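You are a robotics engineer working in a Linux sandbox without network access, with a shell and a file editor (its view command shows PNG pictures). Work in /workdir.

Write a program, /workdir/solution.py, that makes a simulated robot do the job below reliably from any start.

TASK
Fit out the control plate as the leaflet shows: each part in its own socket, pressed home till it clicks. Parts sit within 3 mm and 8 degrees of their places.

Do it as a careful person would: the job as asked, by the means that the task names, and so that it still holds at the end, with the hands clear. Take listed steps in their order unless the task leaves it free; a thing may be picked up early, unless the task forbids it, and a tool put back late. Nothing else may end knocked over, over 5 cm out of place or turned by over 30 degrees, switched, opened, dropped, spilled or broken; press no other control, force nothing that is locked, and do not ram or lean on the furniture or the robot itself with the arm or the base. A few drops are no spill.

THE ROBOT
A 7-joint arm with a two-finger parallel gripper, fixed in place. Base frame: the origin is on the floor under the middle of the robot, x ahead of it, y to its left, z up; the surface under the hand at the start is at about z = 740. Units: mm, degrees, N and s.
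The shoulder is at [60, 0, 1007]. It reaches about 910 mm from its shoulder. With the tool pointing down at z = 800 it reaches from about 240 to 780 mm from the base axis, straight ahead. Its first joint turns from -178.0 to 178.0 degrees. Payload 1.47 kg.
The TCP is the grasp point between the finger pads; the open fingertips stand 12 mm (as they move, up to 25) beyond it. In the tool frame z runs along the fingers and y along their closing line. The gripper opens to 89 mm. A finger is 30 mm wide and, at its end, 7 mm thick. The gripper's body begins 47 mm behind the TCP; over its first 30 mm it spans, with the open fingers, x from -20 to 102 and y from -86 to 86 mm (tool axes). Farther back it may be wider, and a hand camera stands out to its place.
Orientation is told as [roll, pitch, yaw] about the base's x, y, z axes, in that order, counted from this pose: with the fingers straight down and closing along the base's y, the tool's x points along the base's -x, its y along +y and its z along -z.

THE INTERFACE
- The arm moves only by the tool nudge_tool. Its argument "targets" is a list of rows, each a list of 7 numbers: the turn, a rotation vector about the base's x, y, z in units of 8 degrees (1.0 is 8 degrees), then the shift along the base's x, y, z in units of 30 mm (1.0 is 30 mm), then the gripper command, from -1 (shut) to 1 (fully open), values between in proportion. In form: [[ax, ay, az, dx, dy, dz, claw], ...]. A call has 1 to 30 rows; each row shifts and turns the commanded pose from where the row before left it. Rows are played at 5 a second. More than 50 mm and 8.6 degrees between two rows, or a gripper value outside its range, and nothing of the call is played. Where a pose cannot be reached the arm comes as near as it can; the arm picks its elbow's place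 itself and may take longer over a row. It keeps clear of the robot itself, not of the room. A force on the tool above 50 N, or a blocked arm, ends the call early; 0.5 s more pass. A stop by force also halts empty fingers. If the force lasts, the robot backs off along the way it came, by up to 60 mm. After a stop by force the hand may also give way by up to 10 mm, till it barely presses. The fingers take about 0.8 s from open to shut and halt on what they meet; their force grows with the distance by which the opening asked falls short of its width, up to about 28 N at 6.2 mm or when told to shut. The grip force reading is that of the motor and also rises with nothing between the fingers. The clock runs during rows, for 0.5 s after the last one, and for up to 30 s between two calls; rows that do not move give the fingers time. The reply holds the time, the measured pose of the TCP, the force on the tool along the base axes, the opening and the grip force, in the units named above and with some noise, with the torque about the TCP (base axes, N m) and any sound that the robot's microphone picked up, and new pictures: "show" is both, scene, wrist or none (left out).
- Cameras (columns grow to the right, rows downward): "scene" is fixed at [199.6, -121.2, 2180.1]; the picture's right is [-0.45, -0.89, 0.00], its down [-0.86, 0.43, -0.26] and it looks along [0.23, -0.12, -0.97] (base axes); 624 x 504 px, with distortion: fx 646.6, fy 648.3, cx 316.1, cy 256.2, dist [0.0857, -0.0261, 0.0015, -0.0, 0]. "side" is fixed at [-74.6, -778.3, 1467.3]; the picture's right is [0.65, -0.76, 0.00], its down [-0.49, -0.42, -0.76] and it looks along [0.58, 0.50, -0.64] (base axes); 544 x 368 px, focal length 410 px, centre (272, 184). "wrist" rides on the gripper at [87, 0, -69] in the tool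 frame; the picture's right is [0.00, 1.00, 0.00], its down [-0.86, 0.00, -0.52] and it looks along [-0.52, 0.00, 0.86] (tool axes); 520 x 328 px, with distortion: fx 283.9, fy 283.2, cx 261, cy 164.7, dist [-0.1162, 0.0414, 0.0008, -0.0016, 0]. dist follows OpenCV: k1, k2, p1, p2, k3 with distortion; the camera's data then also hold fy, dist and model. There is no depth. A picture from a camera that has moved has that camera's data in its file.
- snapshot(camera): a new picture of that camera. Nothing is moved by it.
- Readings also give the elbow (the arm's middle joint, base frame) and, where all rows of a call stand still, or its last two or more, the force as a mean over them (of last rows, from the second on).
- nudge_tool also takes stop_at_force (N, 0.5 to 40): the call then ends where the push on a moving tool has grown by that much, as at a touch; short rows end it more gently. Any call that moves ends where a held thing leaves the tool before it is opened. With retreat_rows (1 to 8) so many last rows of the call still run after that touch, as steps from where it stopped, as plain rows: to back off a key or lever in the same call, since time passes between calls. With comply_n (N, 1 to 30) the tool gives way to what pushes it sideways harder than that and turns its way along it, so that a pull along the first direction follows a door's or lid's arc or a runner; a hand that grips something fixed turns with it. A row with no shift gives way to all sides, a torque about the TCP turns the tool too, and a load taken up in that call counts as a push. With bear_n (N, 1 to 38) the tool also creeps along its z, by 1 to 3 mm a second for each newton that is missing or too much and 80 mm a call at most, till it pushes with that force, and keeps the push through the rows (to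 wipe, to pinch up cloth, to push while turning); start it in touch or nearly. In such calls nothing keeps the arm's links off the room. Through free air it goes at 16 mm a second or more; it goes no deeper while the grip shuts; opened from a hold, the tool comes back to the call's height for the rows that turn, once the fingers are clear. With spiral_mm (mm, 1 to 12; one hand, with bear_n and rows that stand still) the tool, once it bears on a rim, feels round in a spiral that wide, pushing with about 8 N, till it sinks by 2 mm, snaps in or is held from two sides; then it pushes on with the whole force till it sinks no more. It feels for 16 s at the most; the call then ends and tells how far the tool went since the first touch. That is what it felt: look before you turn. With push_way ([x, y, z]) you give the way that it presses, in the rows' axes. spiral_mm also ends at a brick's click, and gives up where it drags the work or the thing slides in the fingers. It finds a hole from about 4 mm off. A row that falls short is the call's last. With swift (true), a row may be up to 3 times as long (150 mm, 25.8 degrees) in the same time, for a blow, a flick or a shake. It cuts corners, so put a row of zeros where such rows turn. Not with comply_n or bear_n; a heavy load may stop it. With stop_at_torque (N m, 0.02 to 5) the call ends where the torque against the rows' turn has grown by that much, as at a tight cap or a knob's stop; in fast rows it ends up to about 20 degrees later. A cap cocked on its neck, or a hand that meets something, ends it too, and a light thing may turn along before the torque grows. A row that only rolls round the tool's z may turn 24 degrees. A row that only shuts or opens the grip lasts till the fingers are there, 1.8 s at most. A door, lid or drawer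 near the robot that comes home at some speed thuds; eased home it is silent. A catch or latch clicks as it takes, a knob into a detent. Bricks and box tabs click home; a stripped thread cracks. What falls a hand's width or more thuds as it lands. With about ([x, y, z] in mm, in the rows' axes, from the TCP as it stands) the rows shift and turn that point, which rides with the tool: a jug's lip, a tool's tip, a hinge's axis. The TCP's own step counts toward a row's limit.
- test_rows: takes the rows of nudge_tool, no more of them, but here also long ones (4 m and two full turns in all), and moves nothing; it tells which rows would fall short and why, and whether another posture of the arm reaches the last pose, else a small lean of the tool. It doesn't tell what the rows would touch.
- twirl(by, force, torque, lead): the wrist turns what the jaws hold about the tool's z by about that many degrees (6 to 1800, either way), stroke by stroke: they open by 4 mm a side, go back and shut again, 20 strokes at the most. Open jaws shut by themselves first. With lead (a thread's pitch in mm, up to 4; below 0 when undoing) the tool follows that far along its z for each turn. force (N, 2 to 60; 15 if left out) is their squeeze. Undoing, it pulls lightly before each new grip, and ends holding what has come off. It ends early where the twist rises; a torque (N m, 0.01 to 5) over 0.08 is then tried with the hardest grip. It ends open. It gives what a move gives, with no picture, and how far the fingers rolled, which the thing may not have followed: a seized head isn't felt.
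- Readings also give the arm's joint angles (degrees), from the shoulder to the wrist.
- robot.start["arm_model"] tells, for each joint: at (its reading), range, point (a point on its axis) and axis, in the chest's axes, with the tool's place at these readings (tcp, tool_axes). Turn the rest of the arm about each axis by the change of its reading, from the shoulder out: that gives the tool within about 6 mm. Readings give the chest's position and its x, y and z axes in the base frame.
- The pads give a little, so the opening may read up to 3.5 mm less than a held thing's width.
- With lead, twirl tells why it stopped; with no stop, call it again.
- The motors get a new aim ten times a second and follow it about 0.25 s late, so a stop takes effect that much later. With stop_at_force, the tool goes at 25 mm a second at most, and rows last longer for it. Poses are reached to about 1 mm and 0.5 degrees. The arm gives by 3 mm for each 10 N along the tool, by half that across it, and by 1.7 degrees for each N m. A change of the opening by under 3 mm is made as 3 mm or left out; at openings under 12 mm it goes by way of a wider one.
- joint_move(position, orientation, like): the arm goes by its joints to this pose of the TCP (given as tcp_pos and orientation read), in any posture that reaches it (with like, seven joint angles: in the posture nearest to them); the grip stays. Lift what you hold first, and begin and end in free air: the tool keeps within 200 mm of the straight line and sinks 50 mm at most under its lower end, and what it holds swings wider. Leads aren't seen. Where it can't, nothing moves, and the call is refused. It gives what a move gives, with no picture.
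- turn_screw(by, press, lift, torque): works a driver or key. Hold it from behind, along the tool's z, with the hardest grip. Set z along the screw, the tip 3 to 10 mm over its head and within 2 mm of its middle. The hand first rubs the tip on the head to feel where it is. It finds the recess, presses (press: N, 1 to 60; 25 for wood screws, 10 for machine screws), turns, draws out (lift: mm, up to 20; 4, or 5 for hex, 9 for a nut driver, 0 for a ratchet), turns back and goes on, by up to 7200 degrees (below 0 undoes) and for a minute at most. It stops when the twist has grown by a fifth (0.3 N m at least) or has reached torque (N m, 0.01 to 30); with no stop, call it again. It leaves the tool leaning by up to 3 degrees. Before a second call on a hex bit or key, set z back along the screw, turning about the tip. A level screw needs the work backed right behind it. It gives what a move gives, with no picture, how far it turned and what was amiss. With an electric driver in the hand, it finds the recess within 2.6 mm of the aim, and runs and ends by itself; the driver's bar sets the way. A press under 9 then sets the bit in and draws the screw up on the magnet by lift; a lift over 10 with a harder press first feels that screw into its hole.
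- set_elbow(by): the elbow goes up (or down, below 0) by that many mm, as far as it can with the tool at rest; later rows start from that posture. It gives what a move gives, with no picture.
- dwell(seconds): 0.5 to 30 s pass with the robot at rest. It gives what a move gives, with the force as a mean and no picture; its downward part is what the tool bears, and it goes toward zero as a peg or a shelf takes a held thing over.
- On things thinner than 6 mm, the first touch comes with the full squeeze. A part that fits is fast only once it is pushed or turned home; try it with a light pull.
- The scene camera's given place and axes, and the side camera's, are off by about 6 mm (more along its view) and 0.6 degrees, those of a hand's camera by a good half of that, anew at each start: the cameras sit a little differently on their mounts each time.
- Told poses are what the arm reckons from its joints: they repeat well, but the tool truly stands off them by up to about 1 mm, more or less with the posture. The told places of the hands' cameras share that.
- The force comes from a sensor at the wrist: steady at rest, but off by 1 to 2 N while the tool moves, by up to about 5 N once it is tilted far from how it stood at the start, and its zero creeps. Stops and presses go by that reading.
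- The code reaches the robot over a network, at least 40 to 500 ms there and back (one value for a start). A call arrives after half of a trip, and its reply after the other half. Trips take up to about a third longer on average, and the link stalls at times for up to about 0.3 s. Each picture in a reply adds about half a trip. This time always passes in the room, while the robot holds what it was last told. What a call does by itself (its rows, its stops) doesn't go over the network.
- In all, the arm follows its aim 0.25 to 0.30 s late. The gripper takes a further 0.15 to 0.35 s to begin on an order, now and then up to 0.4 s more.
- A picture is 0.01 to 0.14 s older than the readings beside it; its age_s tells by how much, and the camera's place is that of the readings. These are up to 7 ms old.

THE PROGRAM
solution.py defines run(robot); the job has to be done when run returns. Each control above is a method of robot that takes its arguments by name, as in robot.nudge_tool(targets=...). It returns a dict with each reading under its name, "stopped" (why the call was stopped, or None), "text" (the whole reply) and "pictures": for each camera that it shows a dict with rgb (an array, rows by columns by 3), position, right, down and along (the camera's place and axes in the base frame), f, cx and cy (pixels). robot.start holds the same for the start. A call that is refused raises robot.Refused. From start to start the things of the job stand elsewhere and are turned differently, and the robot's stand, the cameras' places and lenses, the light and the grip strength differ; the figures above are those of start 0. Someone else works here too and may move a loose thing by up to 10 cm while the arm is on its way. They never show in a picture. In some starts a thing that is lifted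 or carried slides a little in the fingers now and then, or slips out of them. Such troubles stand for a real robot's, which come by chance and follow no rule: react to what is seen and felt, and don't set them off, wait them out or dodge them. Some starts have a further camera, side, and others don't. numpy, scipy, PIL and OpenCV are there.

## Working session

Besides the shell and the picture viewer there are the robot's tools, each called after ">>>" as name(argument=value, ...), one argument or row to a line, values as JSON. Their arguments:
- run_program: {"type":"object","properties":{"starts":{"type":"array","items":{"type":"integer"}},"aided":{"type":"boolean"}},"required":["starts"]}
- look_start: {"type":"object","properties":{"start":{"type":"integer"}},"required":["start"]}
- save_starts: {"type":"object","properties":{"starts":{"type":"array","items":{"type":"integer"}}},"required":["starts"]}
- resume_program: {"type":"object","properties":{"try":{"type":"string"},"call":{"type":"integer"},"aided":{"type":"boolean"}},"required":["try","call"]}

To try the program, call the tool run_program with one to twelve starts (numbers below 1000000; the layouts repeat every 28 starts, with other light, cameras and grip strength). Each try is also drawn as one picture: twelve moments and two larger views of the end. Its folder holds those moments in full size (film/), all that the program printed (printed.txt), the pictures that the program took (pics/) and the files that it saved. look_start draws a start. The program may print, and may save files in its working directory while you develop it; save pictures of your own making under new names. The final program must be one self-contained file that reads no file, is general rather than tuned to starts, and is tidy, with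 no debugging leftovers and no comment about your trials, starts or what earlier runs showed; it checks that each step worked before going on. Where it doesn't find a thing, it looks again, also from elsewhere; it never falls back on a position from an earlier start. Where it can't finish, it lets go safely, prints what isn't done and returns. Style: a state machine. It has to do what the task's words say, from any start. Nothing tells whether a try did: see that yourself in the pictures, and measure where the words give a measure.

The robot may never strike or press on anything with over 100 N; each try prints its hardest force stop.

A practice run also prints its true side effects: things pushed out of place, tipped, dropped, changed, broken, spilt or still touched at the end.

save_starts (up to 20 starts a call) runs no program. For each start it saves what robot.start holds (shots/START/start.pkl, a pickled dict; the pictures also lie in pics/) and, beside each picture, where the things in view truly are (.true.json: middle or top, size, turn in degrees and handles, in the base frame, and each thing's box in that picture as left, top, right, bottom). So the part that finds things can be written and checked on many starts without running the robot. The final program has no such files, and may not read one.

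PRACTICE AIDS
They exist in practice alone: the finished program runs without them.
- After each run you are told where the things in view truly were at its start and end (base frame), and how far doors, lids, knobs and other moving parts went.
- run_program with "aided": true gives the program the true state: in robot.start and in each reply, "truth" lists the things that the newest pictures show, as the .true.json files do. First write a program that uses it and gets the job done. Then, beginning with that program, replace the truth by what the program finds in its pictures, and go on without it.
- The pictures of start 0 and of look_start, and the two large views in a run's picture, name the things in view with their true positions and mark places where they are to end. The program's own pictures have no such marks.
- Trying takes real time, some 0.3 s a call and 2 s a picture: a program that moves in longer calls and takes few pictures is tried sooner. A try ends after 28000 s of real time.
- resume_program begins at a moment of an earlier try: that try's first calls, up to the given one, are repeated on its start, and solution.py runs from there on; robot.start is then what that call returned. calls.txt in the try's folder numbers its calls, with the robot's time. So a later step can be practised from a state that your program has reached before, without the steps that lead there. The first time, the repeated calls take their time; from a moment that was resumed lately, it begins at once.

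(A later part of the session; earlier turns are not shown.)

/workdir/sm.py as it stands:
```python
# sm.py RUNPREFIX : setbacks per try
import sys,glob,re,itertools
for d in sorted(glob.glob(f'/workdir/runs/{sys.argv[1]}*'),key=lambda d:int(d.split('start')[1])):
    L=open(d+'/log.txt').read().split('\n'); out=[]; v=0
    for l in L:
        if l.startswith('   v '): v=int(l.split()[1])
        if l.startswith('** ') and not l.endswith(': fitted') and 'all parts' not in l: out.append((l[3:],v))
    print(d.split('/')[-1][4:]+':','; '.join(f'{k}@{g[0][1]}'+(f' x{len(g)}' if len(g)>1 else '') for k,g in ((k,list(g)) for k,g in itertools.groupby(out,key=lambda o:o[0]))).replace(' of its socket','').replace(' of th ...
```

```bash
cd /workdir && wc -l src/*.py && timeout 100 python3 sm.py 014
```

```text
    94 src/a_geom.py
   158 src/b_arm.py
    82 src/c_hand.py
   126 src/d_view.py
   276 src/e_model.py
   107 src/f_things.py
   105 src/g_parts.py
   343 src/h_plan.py
   470 src/i_find.py
   528 src/z_main.py
  2289 total
start3: flame card: the fingers met something@21; flame card: not where it was@23; flame card: not found@25; flame card: not where it was@35; flame card: not found@39 x2; flame card: not where it was@51; flame card: not found@55 x2; flame card: not where it was@67; flame card: not found@71 x2; flame card: not where it was@83; flame card: not found@87 x2; flame card: not where it was@99; flame card: not found@103 x2; flame card: not where it was@115; flame card: not found@119 x2; flame card: not where it was@131; flame card: not found@135 x2; green plug: no way to take it@156 x20; not done: flame card, green plug, brown plug, white plug, fuse 1, fuse 2, fuse cover, red lens, green lens, timer knob@223 | presses 0
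start4: flame card: not where it was@19 x2; white plug: slipped out@73 | presses 0
start5: green plug: slipped out@47 | presses 0
start6: white plug: slipped out@59 | presses 0
start7: green lens: has moved@85; timer knob: no room for the hand@94 | presses 0
start8: fuse 1: no way to take it@63 x5; fuse 2: no way to take it@88 x24; not done: fuse 2, fuse cover@191 | presses 1
start9: yellow relay: not reached@38 x24; not done: yellow relay@111 | presses 0
start11: fuse 2: stayed on the rim@68 x5; fuse 2: does not go into its socket@73 | presses 0
```

```bash
cd /workdir && cat src/z_main.py
```

```text
# ------------------------------------------------------------------ the job

class State(enum.Enum):
    SURVEY = enum.auto()
    CALIBRATE = enum.auto()
    CHOOSE = enum.auto()
    FIND = enum.auto()
    SEARCH = enum.auto()
    PLAN = enum.auto()
    APPROACH = enum.auto()
    GRASP = enum.auto()
    CARRY = enum.auto()
    SET_DOWN = enum.auto()
    LOST = enum.auto()
    INSERT = enum.auto()
    CHECK = enum.auto()
    PRESS = enum.auto()
    INSPECT = enum.auto()
    DONE = enum.auto()


MOST_SETBACKS = 24
MOST_SURVEYS = 14
HOVER = 50.0


class Job:
    """The state machine. Each state is the method of its name, and returns the next state."""

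    def __init__(self, robot):
        self.arm = Arm(robot)
        self.room = Room(self.arm.kinematics)
        self.mount, self.bench_colour, self.calibrated = np.eye(4), None, False
        self.overviews, self.surveys, self.inspections = [], 0, 0
        self.part, self.move, self.hand, self.seat = None, None, None, None
        self.searches, self.misses, self.presses, self.nudge = 0, 0, 0, np.zeros(3)

    def run(self):
        state = State.SURVEY
        try:
            while state is not State.DONE:
                log(int(self.arm.reply["time_s"]), f"#{self.arm.calls}", state.name, self.part.name if self.part else "")  #dbg
                state = getattr(self, state.name.lower())()
        finally:
            self.finish()

    # -------------------------------------------------------------- looking and travelling

    def view(self, tag="", show="wrist"):
        arm = self.arm
        arm.play(arm.still(2), show=show)
        view = View(arm.pictures["wrist"], arm.tool, self.mount, self.bench_colour)
        view.screens = [(fingers_model(arm.opening), arm.tool)]
        self.bench_colour = view.bench if self.bench_colour is None else self.bench_colour
        self.dump(tag)  #dbg
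        return view
    def dump(self, tag):  #dbg
        for camera, p in self.arm.pictures.items():  #dbg
            self.shots = getattr(self, "shots", 0) + 1  #dbg
            state = [(t.name, t.at, t.known, t.fitted, getattr(t, "dropped", 0)) for t in self.room.holders + self.room.parts]  #dbg
            name = f"v{self.shots:03d}_{tag}_{self.part.name if self.part else camera}.pkl".replace(" ", "-")  #dbg
            pickle.dump(dict(p, tool=self.arm.tool if camera == "wrist" else None, opening=self.arm.opening, tag=tag, truth=self.arm.reply.get("truth"), mount=self.mount, plate=self.room.plate, state=state, colour=self.bench_colour, hand=self.hand, part=self.part and self.part.name, fixtures=self.room.fixtures, seat=self.seat, q=self.arm.joints), open(name, "wb"))  #dbg
        log("   v", self.shots, tag)  #dbg

    def sight(self, tag=""):
        """A new view to seek the part in: against the bench with all else masked or,
        if it was dropped, against all that it may lie on."""
        view, part, room = self.view(tag), self.part, self.room
        if part.dropped:
            return Sight(view, scenery=room.scenery(part))
        others = [thing.box() for thing in room.known(part) if thing.known and not thing.fitted]
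        return Sight(view, room.fixed_boxes() + others)

    def holding(self):
        return self.hand is not None and abs(self.arm.opening - self.move.width) < 4

    def travel(self, goal):
        """Goes round and over things to a pose; tells whether it got there with what it holds."""
        arm, load, carried = self.arm, np.zeros((0, 3)), None
        if self.hand is not None:
            carried, load = self.part, self.part.load(self.hand)
        elif arm.opening < 80 and arm.tool[2, 3] > self.room.bench + 100:
            arm.grip(FULL_OPENING)
        if max(gap(arm.tool, goal)) > 12:
            route = self.room.route(arm.joints, goal, arm.opening, self.room.obstacles(carried), load)
            if route is None or carried: log("   route", self.room.way if route else "NO ROUTE")  #dbg
            if route is None or (route[0] > 1 and not arm.rise(route[0], 25)) or not all(map(arm.swing, route[1])):
                return False
        return arm.move(goal, 25) and (carried is None or self.holding())

    def look_at(self, target, distance, spin=0, leans=(10, 25, 40, 55)):
        """Goes where the hand's camera sees a point, facing so many degrees off outward."""
        tool = self.room.viewpoint(target, distance, self.outward(target) + spin, leans)
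        return tool is not None and self.travel(tool)

    def outward(self, place):
        return heading(place - self.arm.kinematics.shoulder)

    def setback(self, state, why):
        """Goes on with a state after something went amiss, unless this part has had too many tries."""
        print(f"{self.part.name}: {why}")
        self.part.setbacks += 1
        if self.part.setbacks < MOST_SETBACKS:
            return state
        self.let_go()
        return State.CHOOSE

    def let_go(self):
        """Leaves a held part on the bench, as gently as can be."""
        arm, room = self.arm, self.room
        if self.holding():
            move = Planner(room, self.part).way_down(arm.joints, self.hand, self.move.width)
            if move:
                self.travel(room.over_goal(self.part, move) @ self.hand)
        if self.hand is not None:
            self.release_below()

    def release_below(self):
        """Lowers what may still be between the fingers till it touches, and opens them.
        The part is taken to lie below them, on the face that was lowest."""
        arm, part, room = self.arm, self.part, self.room
        arm.play(arm.still(4))
        if arm.opening > 2:
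            arm.feel(shifted(arm.tool, Z * (room.bench + 22 - arm.tool[2, 3])), 3, 4)
            arm.grip(arm.opening + 12)
        at = arm.tool @ inverse(self.hand)
        rest = max(part.rests(), key=lambda rest: rest[2] @ at[2, :3])
        level = turn(Z, turn_vector(at[:3, :3] @ rest.T)[2]) @ rest
        part.at = room.resting(part.model, apply(at, part.model.middle)[:2], level)
        part.known, part.dropped, self.hand = False, True, None
        arm.rise(HOVER)

    # -------------------------------------------------------------- taking stock

    def survey(self):
        """Looks the bench over from high above, and finds the plate and the parts."""
        arm, room = self.arm, self.room
        self.surveys += 1
        if self.surveys > MOST_SURVEYS:
            return State.DONE
        if arm.tool[2, 3] < room.bench + 250 and room.plate is not None:
            self.travel(hand_pose((400, 0, room.bench + 340), 0, 20))
        self.overviews, offset = [], 11 * (self.surveys % 3 - 1)
        for k, (azimuth, reach, lean) in enumerate(((-66, 580, 33), (-22, 580, 33), (22, 580, 33), (66, 580, 33),
                                                    (30, 390, 20), (-30, 390, 20))):
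            place = arm.kinematics.shoulder * (1, 1, 0) + reach * direction(azimuth + offset) + (room.bench + 360) * Z
            arm.swing(arm.kinematics.solve(hand_pose(place, azimuth + offset, lean)))
            self.overviews.append(self.view("survey", "both" if k in (0, 3) else "wrist"))
            if "scene" in arm.pictures:
                self.overviews.append(View(arm.pictures["scene"]))
        room.chart = Chart([Sight(view) for view in self.overviews], room.bench)
        found = find_plate(room, [view for view in self.overviews if view.tool is not None])
        log("   plate", found.pose[:3, 3], heading(found.pose[:3, 0]), found.support)  #dbg
        if found.support < 0.3:
            print("the plate is not found")
            return State.SURVEY
        unmoved = self.calibrated and np.less(gap(found.pose, room.plate), (5, 2)).all() and self.hand is None
        if not unmoved:
            room.place_plate(found.pose)
        self.take_stock()
        if not unmoved:
            return State.CALIBRATE
        return State.FIND if self.part.at is not None else self.setback(State.SEARCH, "not seen")

    def take_stock(self):
        """Enters the loose things anew from the overviews. One that they do not show keeps its old place."""
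        room = self.room
        for view in self.overviews:
            if view.tool is not None:
                view.pose = view.told @ self.mount
            else:
                seen = fit(room.assembly(), room.plate, [view], (15, 15, 0.1, 0.01, 0.01, 0.7), (7, 4, 2, 1)).pose
                view.pose = room.plate @ inverse(seen) @ view.pose
        loose = [thing for thing in room.holders + room.parts
                 if not thing.fitted and (thing is not self.part or self.hand is None)]
        before = [(thing.at, thing.known) for thing in loose]
        for thing in loose:
            thing.at, thing.known = None, False
        room.chart = Chart([Sight(view) for view in self.overviews], room.bench)
        take_stock(room, self.overviews)
        log("   stock", *[f"{t.name}:{getattr(t, 'score', 0):.2f}" for t in loose if t.at is not None and getattr(t, "score", 0) < 0.7], *[t.name + ":MISSING" for t in loose if t.at is None])  #dbg
        for thing, (at, known) in zip(loose, before):
            if thing.at is None:
                thing.at = at
            elif known and np.linalg.norm(apply(thing.at, thing.model.middle) - apply(at, thing.model.middle)) < 12:
                thing.at, thing.known = at, True

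    def calibrate(self):
        """Measures the plate's pose and the hand camera's place from views all round the plate."""
        room, views = self.room, []
        for spin, lean in ((0, 20), (75, 15), (150, -10), (0, -10), (-75, 15), (-150, -10)):
            if self.look_at(room.plate[:3, 3], 245, spin, (lean, lean + 15, lean + 30)):
                views.append(self.view("plate"))
        mount, found = fit_mount(room.assembly(), room.plate, views, self.mount) if len(views) > 2 else (None, None)
        if found is not None: log("   calib", len(views), small_motion(mount) * [1, 1, 1, 57.3, 57.3, 57.3], found.pose[:3, 3], heading(found.pose[:3, 0]), found.support)  #dbg
        if found is None or found.support < 0.5:
            print("the plate could not be measured")
            return State.SURVEY
        room.bench, self.mount, self.calibrated = found.pose[2, 3], mount, True
        room.place_plate(found.pose)
        self.take_stock()
        return State.CARRY if self.hand is not None else State.CHOOSE

    # -------------------------------------------------------------- finding a part

    def choose(self):
        """Takes up the next part of the leaflet. The cover does not go over a missing fuse."""
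        fuses_in = all(part.fitted for part in self.room.parts if part.axis is X)
        todo = [part for part in self.room.parts if not part.fitted and part.setbacks < MOST_SETBACKS
                and (fuses_in or part.name != "fuse cover")]
        if not todo:
            return State.INSPECT
        self.part, self.searches, self.misses, self.presses = todo[0], 0, 0, 0
        if self.part.clicked:
            self.seat = self.part.at
            return State.PRESS
        return State.FIND if self.part.at is not None else State.SURVEY

    def find(self):
        """Looks at the part from above, and from its keyed side too unless it lies as it was put out."""
        part, room = self.part, self.room
        if not self.look_at(apply(part.at, part.model.middle), 240):
            return self.setback(State.SEARCH, "cannot be looked at")
        sights = [self.sight("find")]
        found = locate(part, sights, room, 150)
        if part.dropped or (found.convincing and not part.stands):
            self.report(found)  #dbg
            if found.convincing:
                part.at, part.known = found.pose, False
            middle = apply(part.at, part.model.middle)
            if self.look_at(middle, 200, self.keyed_side() if found.convincing else 80, (-15, 0, 20, 45)):
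                found = locate(part, sights + [self.sight("key")], room, 50 if found.convincing else 150)
        self.report(found)  #dbg
        if not found.convincing:
            return self.setback(State.SEARCH, "not where it was")
        part.at, part.known = found.pose, True
        notice_moves(room, sights[0].view, part)
        return State.PLAN
    def report(self, found):  #dbg
        m = self.part.model.middle; rival = [r.merit for r in locate.results if not same_turn(self.part, r.pose, found.pose)]  #dbg
        log("   found", apply(found.pose, m) - apply(self.part.at, m), gap(found.pose, self.part.at)[1], "up", found.pose[2, :3].round(2), found.support, found.colour, "rival", max(rival, default=0) - found.merit, "key", getattr(read_key, "margin", "")); read_key.margin = ""  #dbg

    def keyed_side(self):
        """How many degrees off outward the side lies that tells the part's way round."""
        at = self.part.at
        outward = self.outward(at[:3, 3])
        if abs(at[2, 2]) < 0.7:
            return wrap(heading(-at[:3, 2]) - outward)
        return wrap(heading(at[:3, 1] if self.part.stands else at[:3, 0]) - outward, 180)

    def search(self):
        """Looks, in turn, round the place where the part was, over the whole bench and over the plate."""
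        part, room = self.part, self.room
        self.searches += 1
        if part.at is None or self.searches % 3 == 2:
            return State.SURVEY
        part.dropped |= self.searches > 2
        places = [apply(part.at, part.model.middle)] if self.searches % 3 else apply(room.plate, [(-70, 0, 20), (70, 0, 20)])
        for place in places:
            sights = [self.sight("search") for spin in (60, -60) if self.look_at(place, 300, spin, (15, 30, 45))]
            for group in [[sight] for sight in sights] + [sights] * (part.dropped and len(sights) > 1):
                found = locate(part, group, room, 350 if self.searches % 3 else 1500)
                self.report(found)  #dbg
                if found.convincing:
                    part.at, part.known = found.pose, False
                    return State.FIND
        return self.setback(State.SEARCH, "not found")

    # -------------------------------------------------------------- fetching it

    def plan(self):
        self.move = Planner(self.room, self.part).plan()
        if self.move is None:
            return self.setback(State.SURVEY if self.part.setbacks % 3 == 1 else State.FIND, "no way to take it")
        lean = lambda t: round(heading([-t[2, 2], t[2, 0]])); m = self.move  #dbg
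        log("   move", self.part.at[:3, 3].round(), lean(self.part.at @ m.hand), m.opening, m.width, m.release, "fit" if m.fits else (lean(m.goal @ m.hand), m.goal[:2, 3].round()))  #dbg
        return State.APPROACH

    def approach(self):
        """Goes over the part, and makes sure of its pose from there."""
        part, room, move = self.part, self.room, self.move
        obstacles = room.obstacles(part)
        hovers = [shifted(part.at @ move.hand, Z * (HOVER + more)) for more in (0, 20, 45)]
        hover = next((tool for tool in hovers if obstacles.around_hand(tool, FULL_OPENING) > 6), hovers[0])
        if not self.travel(hover):
            return self.setback(State.FIND, "not reached")
        if self.arm.opening < 80:
            self.arm.grip(FULL_OPENING)
        sight = self.sight("approach")
        found = confirm(part, sight, room)
        self.report(found)  #dbg
        spins = range(0, 360, 180 if part.letters is not None else part.alike)
        turned = min((found.pose @ pose(rotation=turn(Z, spin)) for spin in spins), key=lambda at: gap(at, part.at)[1])
        if part.alike < 90 and part.at[2, 2] > 0.9:
            turned[:3, :3] = part.at[:3, :3]
        shift, spin = gap(turned, part.at)
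        if not found.convincing or shift > 25 or spin > 25:
            part.at, part.known = found.pose if found.convincing else part.at, False
            return self.setback(State.FIND, "has moved")
        if not same_turn(part, turned, found.pose):
            part.at = found.pose
            return self.setback(State.PLAN, "stands the other way round")
        part.at = turned
        moved = notice_moves(room, sight.view, part)
        return self.setback(State.PLAN, "things have shifted") if moved or shift > 5 or spin > 10 else State.GRASP

    def grasp(self):
        """Takes the part and lifts it a little. One that holds fast in its socket is home already."""
        arm, part, move = self.arm, self.part, self.move
        tool = part.at @ move.hand
        arm.aim_fingers(move.opening)
        arm.play(arm.rows(shifted(tool, Z * 42), 8) + arm.still(3))
        arm.feel(shifted(tool, Z * 8), 5, 7)
        if arm.feel(tool, 2, 6) and arm.tool[2, 3] > tool[2, 3] + 2:
            return self.give_up_grasp("the fingers met something")
        arm.settle(tool, 0.6)
        arm.grip(0)
        log("   grip", arm.tool[:3, 3] - tool[:3, 3], arm.opening, arm.reply["grasp_force"], arm.force)  #dbg
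        if abs(arm.opening - move.width) > 3:
            arm.grip(move.opening)
            return self.give_up_grasp("not gripped as meant")
        self.hand = move.hand @ pose(apply(inverse(tool), arm.tool[:3, 3]) * (1, 0, 1))
        self.lifted = arm.reply["time_s"]  #dbg
        if not arm.feel(shifted(arm.tool, Z * LIFT), 4, 10) or not self.holding():
            return State.CARRY if self.holding() else State.LOST
        log("   resists", arm.tool[:3, 3] - tool[:3, 3], arm.force, arm.stopped)  #dbg
        self.seat = self.room.plate @ part.seat
        if arm.tool[2, 3] > tool[2, 3] + 4 or np.linalg.norm(part.at[:3, 3] - self.seat[:3, 3]) > 2.5:
            return State.CARRY if arm.rise(10, 3) and self.holding() else State.LOST
        part.clicked = True
        return self.leave_in_socket()

    def give_up_grasp(self, why):
        self.arm.rise(HOVER)
        self.part.known, self.part.dropped = False, True
        return self.setback(State.FIND, why)

    def goal(self):
        return self.room.plate @ self.move.goal if self.move.fits else self.move.goal

    def carry(self):
        """Takes the part over its goal, and sees how it sits in the fingers there."""
        arm, part, room, move = self.arm, self.part, self.room, self.move
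        if not self.travel(room.over_goal(part, move) @ self.hand):
            return self.put_back("no way to its place") if self.holding() else State.LOST
        view = self.view("held")
        if not self.holding():
            return State.LOST
        view.light = 0.3
        found = locate_in_hand(part, arm.tool @ inverse(self.hand), Sight(view), room, self.misses > 0)
        log("   held", small_motion(inverse(arm.tool) @ found.pose @ self.hand) * [1, 1, 1, 57.3, 57.3, 57.3], found.support, found.colour)  #dbg
        slid = sum(gap(found.pose, arm.tool @ inverse(self.hand)))
        self.hand, part.at = inverse(found.pose) @ arm.tool, found.pose
        view.screens.append((part.model, found.pose))
        view.light = 1.0
        if move.fits:
            plate = locate_plate(view, room)
            log("   plate", (plate.pose @ move.goal - self.goal())[:3, 3], gap(plate.pose, room.plate)[1], plate.support, plate.points)  #dbg
            if plate.support < 0.3:
                return self.setback(State.SURVEY, "the plate is not where it was")
            self.seat = plate.pose @ move.goal
            room.place_plate(plate.pose)
        else:
            notice_moves(room, view, part)
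        entered = shifted(self.goal() @ self.hand, Z * (min(3.5, part.depth / 2) if move.fits else 0))
        if Planner(room, part).space(entered, move.release, move.width) < (-0.7 if move.fits else 1) and part.stands:
            return self.put_back("no room for the hand")
        if slid > 9:
            return self.setback(State.CARRY, "slid in the fingers")
        return State.INSERT if move.fits else State.SET_DOWN

    def put_back(self, why):
        """Makes for a place on the bench where the part can be gripped anew."""
        move = Planner(self.room, self.part).way_down(self.arm.joints, self.hand, self.move.width)
        if move is None:
            self.release_below()
            return self.setback(State.FIND, why)
        self.move = move
        return self.setback(State.CARRY, why)

    def set_down(self):
        arm, part = self.arm, self.part
        tool = self.goal() @ self.hand
        if not arm.feel(shifted(tool, Z * 3), 3, 5):
            arm.settle(shifted(tool, Z * 3), 0.7)
            arm.feel(shifted(tool, -Z * 4), 0.7, 2.5)
        arm.ease()
        if not self.holding():
            return State.LOST
        log("   set", arm.tool[:3, 3] - tool[:3, 3], arm.force)  #dbg
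        arm.grip(self.move.release)
        part.at, part.known, self.hand = self.goal(), not part.dropped, None
        arm.rise(35, 8)
        return State.FIND if part.dropped else State.PLAN

    def lost(self):
        log("   lost after", self.arm.reply["time_s"] - self.lifted, "height", apply(self.arm.tool @ inverse(self.hand), self.part.model.hull)[:, 2].min() - self.room.bench, "on plate", apply(inverse(self.room.plate), self.arm.tool[:3, 3]), self.arm.opening)  #dbg
        self.release_below()
        return self.setback(State.FIND, "slipped out of the fingers")

    # -------------------------------------------------------------- fitting it

    def push_rows(self, tool):
        """Rows down to a pose and beyond. They bear a little towards the base, as the arm gives outward."""
        inward = -direction(self.outward(tool[:3, 3]))
        return self.arm.rows(tool, 1.2) + self.arm.rows(shifted(tool, 10 * (0.2 * inward - Z)), 1.2, tool)

    def insert(self):
        """Pushes the held part into its socket till it clicks. After a miss it aims a little
        aside, or feels round for the socket."""
        arm, part, clicks = self.arm, self.part, self.arm.clicks
        home = self.seat @ self.hand
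        tool = shifted(home, self.nudge * (self.misses > 0) - 0.3 * direction(self.outward(home[:3, 3])))
        ready = shifted(tool, Z * (part.depth + 2.5))
        arm.move(ready, 4)
        arm.settle(ready, 0.45)
        if not self.holding():
            return State.LOST
        log("   ready", arm.tool[:3, 3] - home[:3, 3], "aim", tool[:3, 3] - home[:3, 3])  #dbg
        if self.misses % 3 == 2 and part.axis is not X:
            arm.play(arm.still(10), bear_n=part.push, spiral_mm=2.5, push_way=[0, 0, -1])
            log("   spiral", arm.tool[:3, 3] - home[:3, 3], arm.force, arm.stopped)  #dbg
        elif not (part.depth > 12 and arm.feel(shifted(tool, Z * 5), 2.5, 6)):
            arm.play(self.push_rows(tool), stop_at_force=part.push)
        off = arm.tool[:3, 3] - home[:3, 3]
        log("   pushed", off, arm.force, arm.clicks - clicks)  #dbg
        if arm.clicks == clicks and off[2] < part.catch and self.holding():
            arm.ease()
            arm.play(self.push_rows(shifted(arm.tool, -Z * 3)), stop_at_force=part.push + 6)
            log("   again", arm.tool[:3, 3] - home[:3, 3], arm.force, arm.clicks - clicks)  #dbg
        arm.ease()
        part.clicked = arm.clicks > clicks
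        if part.clicked or off[2] < part.catch or not self.holding():
            return self.leave_in_socket()
        arm.rise(part.depth + 7 - off[2], 3)
        return self.miss(off)

    def miss(self, off):
        """Chooses the next aim. A fuse can only miss lengthwise; a part that keeps missing is looked at anew."""
        part = self.part
        self.misses += 1
        if self.misses > 5:
            self.misses, part.dropped = 0, True
            return self.put_back("does not go into its socket")
        way = -off * (1, 1, 0) if self.misses == 1 else turn(Z, 180 if part.axis is X else 100) @ self.nudge
        if part.axis is X:
            way = self.seat[:3, 0] * (self.seat[:3, 0] @ way)
        self.nudge = unit(way) * (0.7 if self.misses < 3 else 1.2)
        return self.setback(State.CARRY, "stayed on the rim of its socket")

    def leave_in_socket(self):
        self.arm.grip(self.move.release)
        self.part.at, self.part.known, self.hand, self.presses = self.seat, True, None, 0
        self.arm.rise(HOVER, 8)
        return State.CHECK

    def check(self):
        """Sees whether the part that was let go of is home."""
        part = self.part
        self.arm.grip(FULL_OPENING)
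        height, lean, found = seating(part, self.seat, [Sight(self.view("check"))], self.room)
        log("   seen", height, lean, found.support, found.colour, part.clicked)  #dbg
        seen = found.support > 0.35
        if part.clicked and (self.presses or (seen and height < 2.5 and lean < 6)):
            part.fitted = True
            print(f"{part.name}: fitted")
            return State.CHOOSE
        if self.presses < 2 and (part.clicked or (seen and height < part.catch + 1)):
            return State.PRESS
        part.known, part.dropped = False, True
        return self.setback(State.FIND, "did not go home")

    def press(self):
        """Presses the part home with the tips of the shut fingers, and feels whether its top is where it should be."""
        arm, part, clicks = self.arm, self.part, self.arm.clicks
        self.presses += 1
        planner, top = Planner(self.room, part), apply(self.seat, (*part.thumb, part.model.high[2])) + Z * tip_reach(0)
        spins = (0, 180) if part.axis is X else (0, 180, 90, -90)
        tools = [hand_pose(top, heading(self.seat[:3, 0]) + spin) for spin in spins]
        tool = min((tool for tool in tools if planner.space(tool, 0, 0) > 0), key=planner.wrist_cost, default=None)
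        if tool is None or not self.travel(shifted(tool, Z * (HOVER - 10))):
            return self.setback(State.CHECK, "cannot be pressed")
        arm.grip(0)
        if not arm.feel(shifted(tool, Z * (part.catch + 3)), 4, 5):
            arm.play(self.push_rows(tool), stop_at_force=part.push + 4 * self.presses)
        height = arm.tool[2, 3] - tool[2, 3]
        log("   pressed", arm.tool[:3, 3] - tool[:3, 3], arm.force, arm.clicks - clicks)  #dbg
        part.clicked = (part.clicked or arm.clicks > clicks) and -3.5 < height < 2
        arm.rise(HOVER - 10 - height, 6)
        return State.CHECK

    # -------------------------------------------------------------- the end

    def inspect(self):
        """Looks the plate over for parts that have come up again, to have them pressed."""
        room, self.part, sights = self.room, None, []
        self.inspections += 1
        if self.inspections > 2:
            return State.DONE
        for x, y in ((-70, 40), (70, 40), (70, -40), (-70, -40)):
            place = apply(room.plate, (x, y, 30))
            if self.look_at(place, 200, wrap(heading(room.plate[:3, 1] * y) - self.outward(place)), (-12, 0, 45, 60)):
                view = self.view("inspect")
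                view.pose = room.plate @ inverse(locate_plate(view, room).pose) @ view.pose
                sights.append(Sight(view))
        doubtful = []
        for part in room.fitted():
            if sights and part.axis is not X:
                height, lean, found = seating(part, part.at, sights, room)
                log("   inspect", part.name, height, lean, found.support, found.colour)  #dbg
                doubtful += [part] * bool(height > 1.8 or lean > 5 or found.support < 0.25)
        for part in doubtful:
            print(f"{part.name}: may have come up")
            part.fitted = False
        return State.CHOOSE if doubtful else State.DONE

    def finish(self):
        """Lets go, takes the hand clear and tells how things stand."""
        if self.room.plate is not None:
            self.let_go()
            if not self.travel(hand_pose((380, 0, self.room.bench + 260), 0)):
                self.arm.rise(80)
        left = [part.name for part in self.room.parts if not part.fitted]
        print("not done: " + ", ".join(left) if left else "all parts are fitted")


def run(robot):
    Job(robot).run()
```

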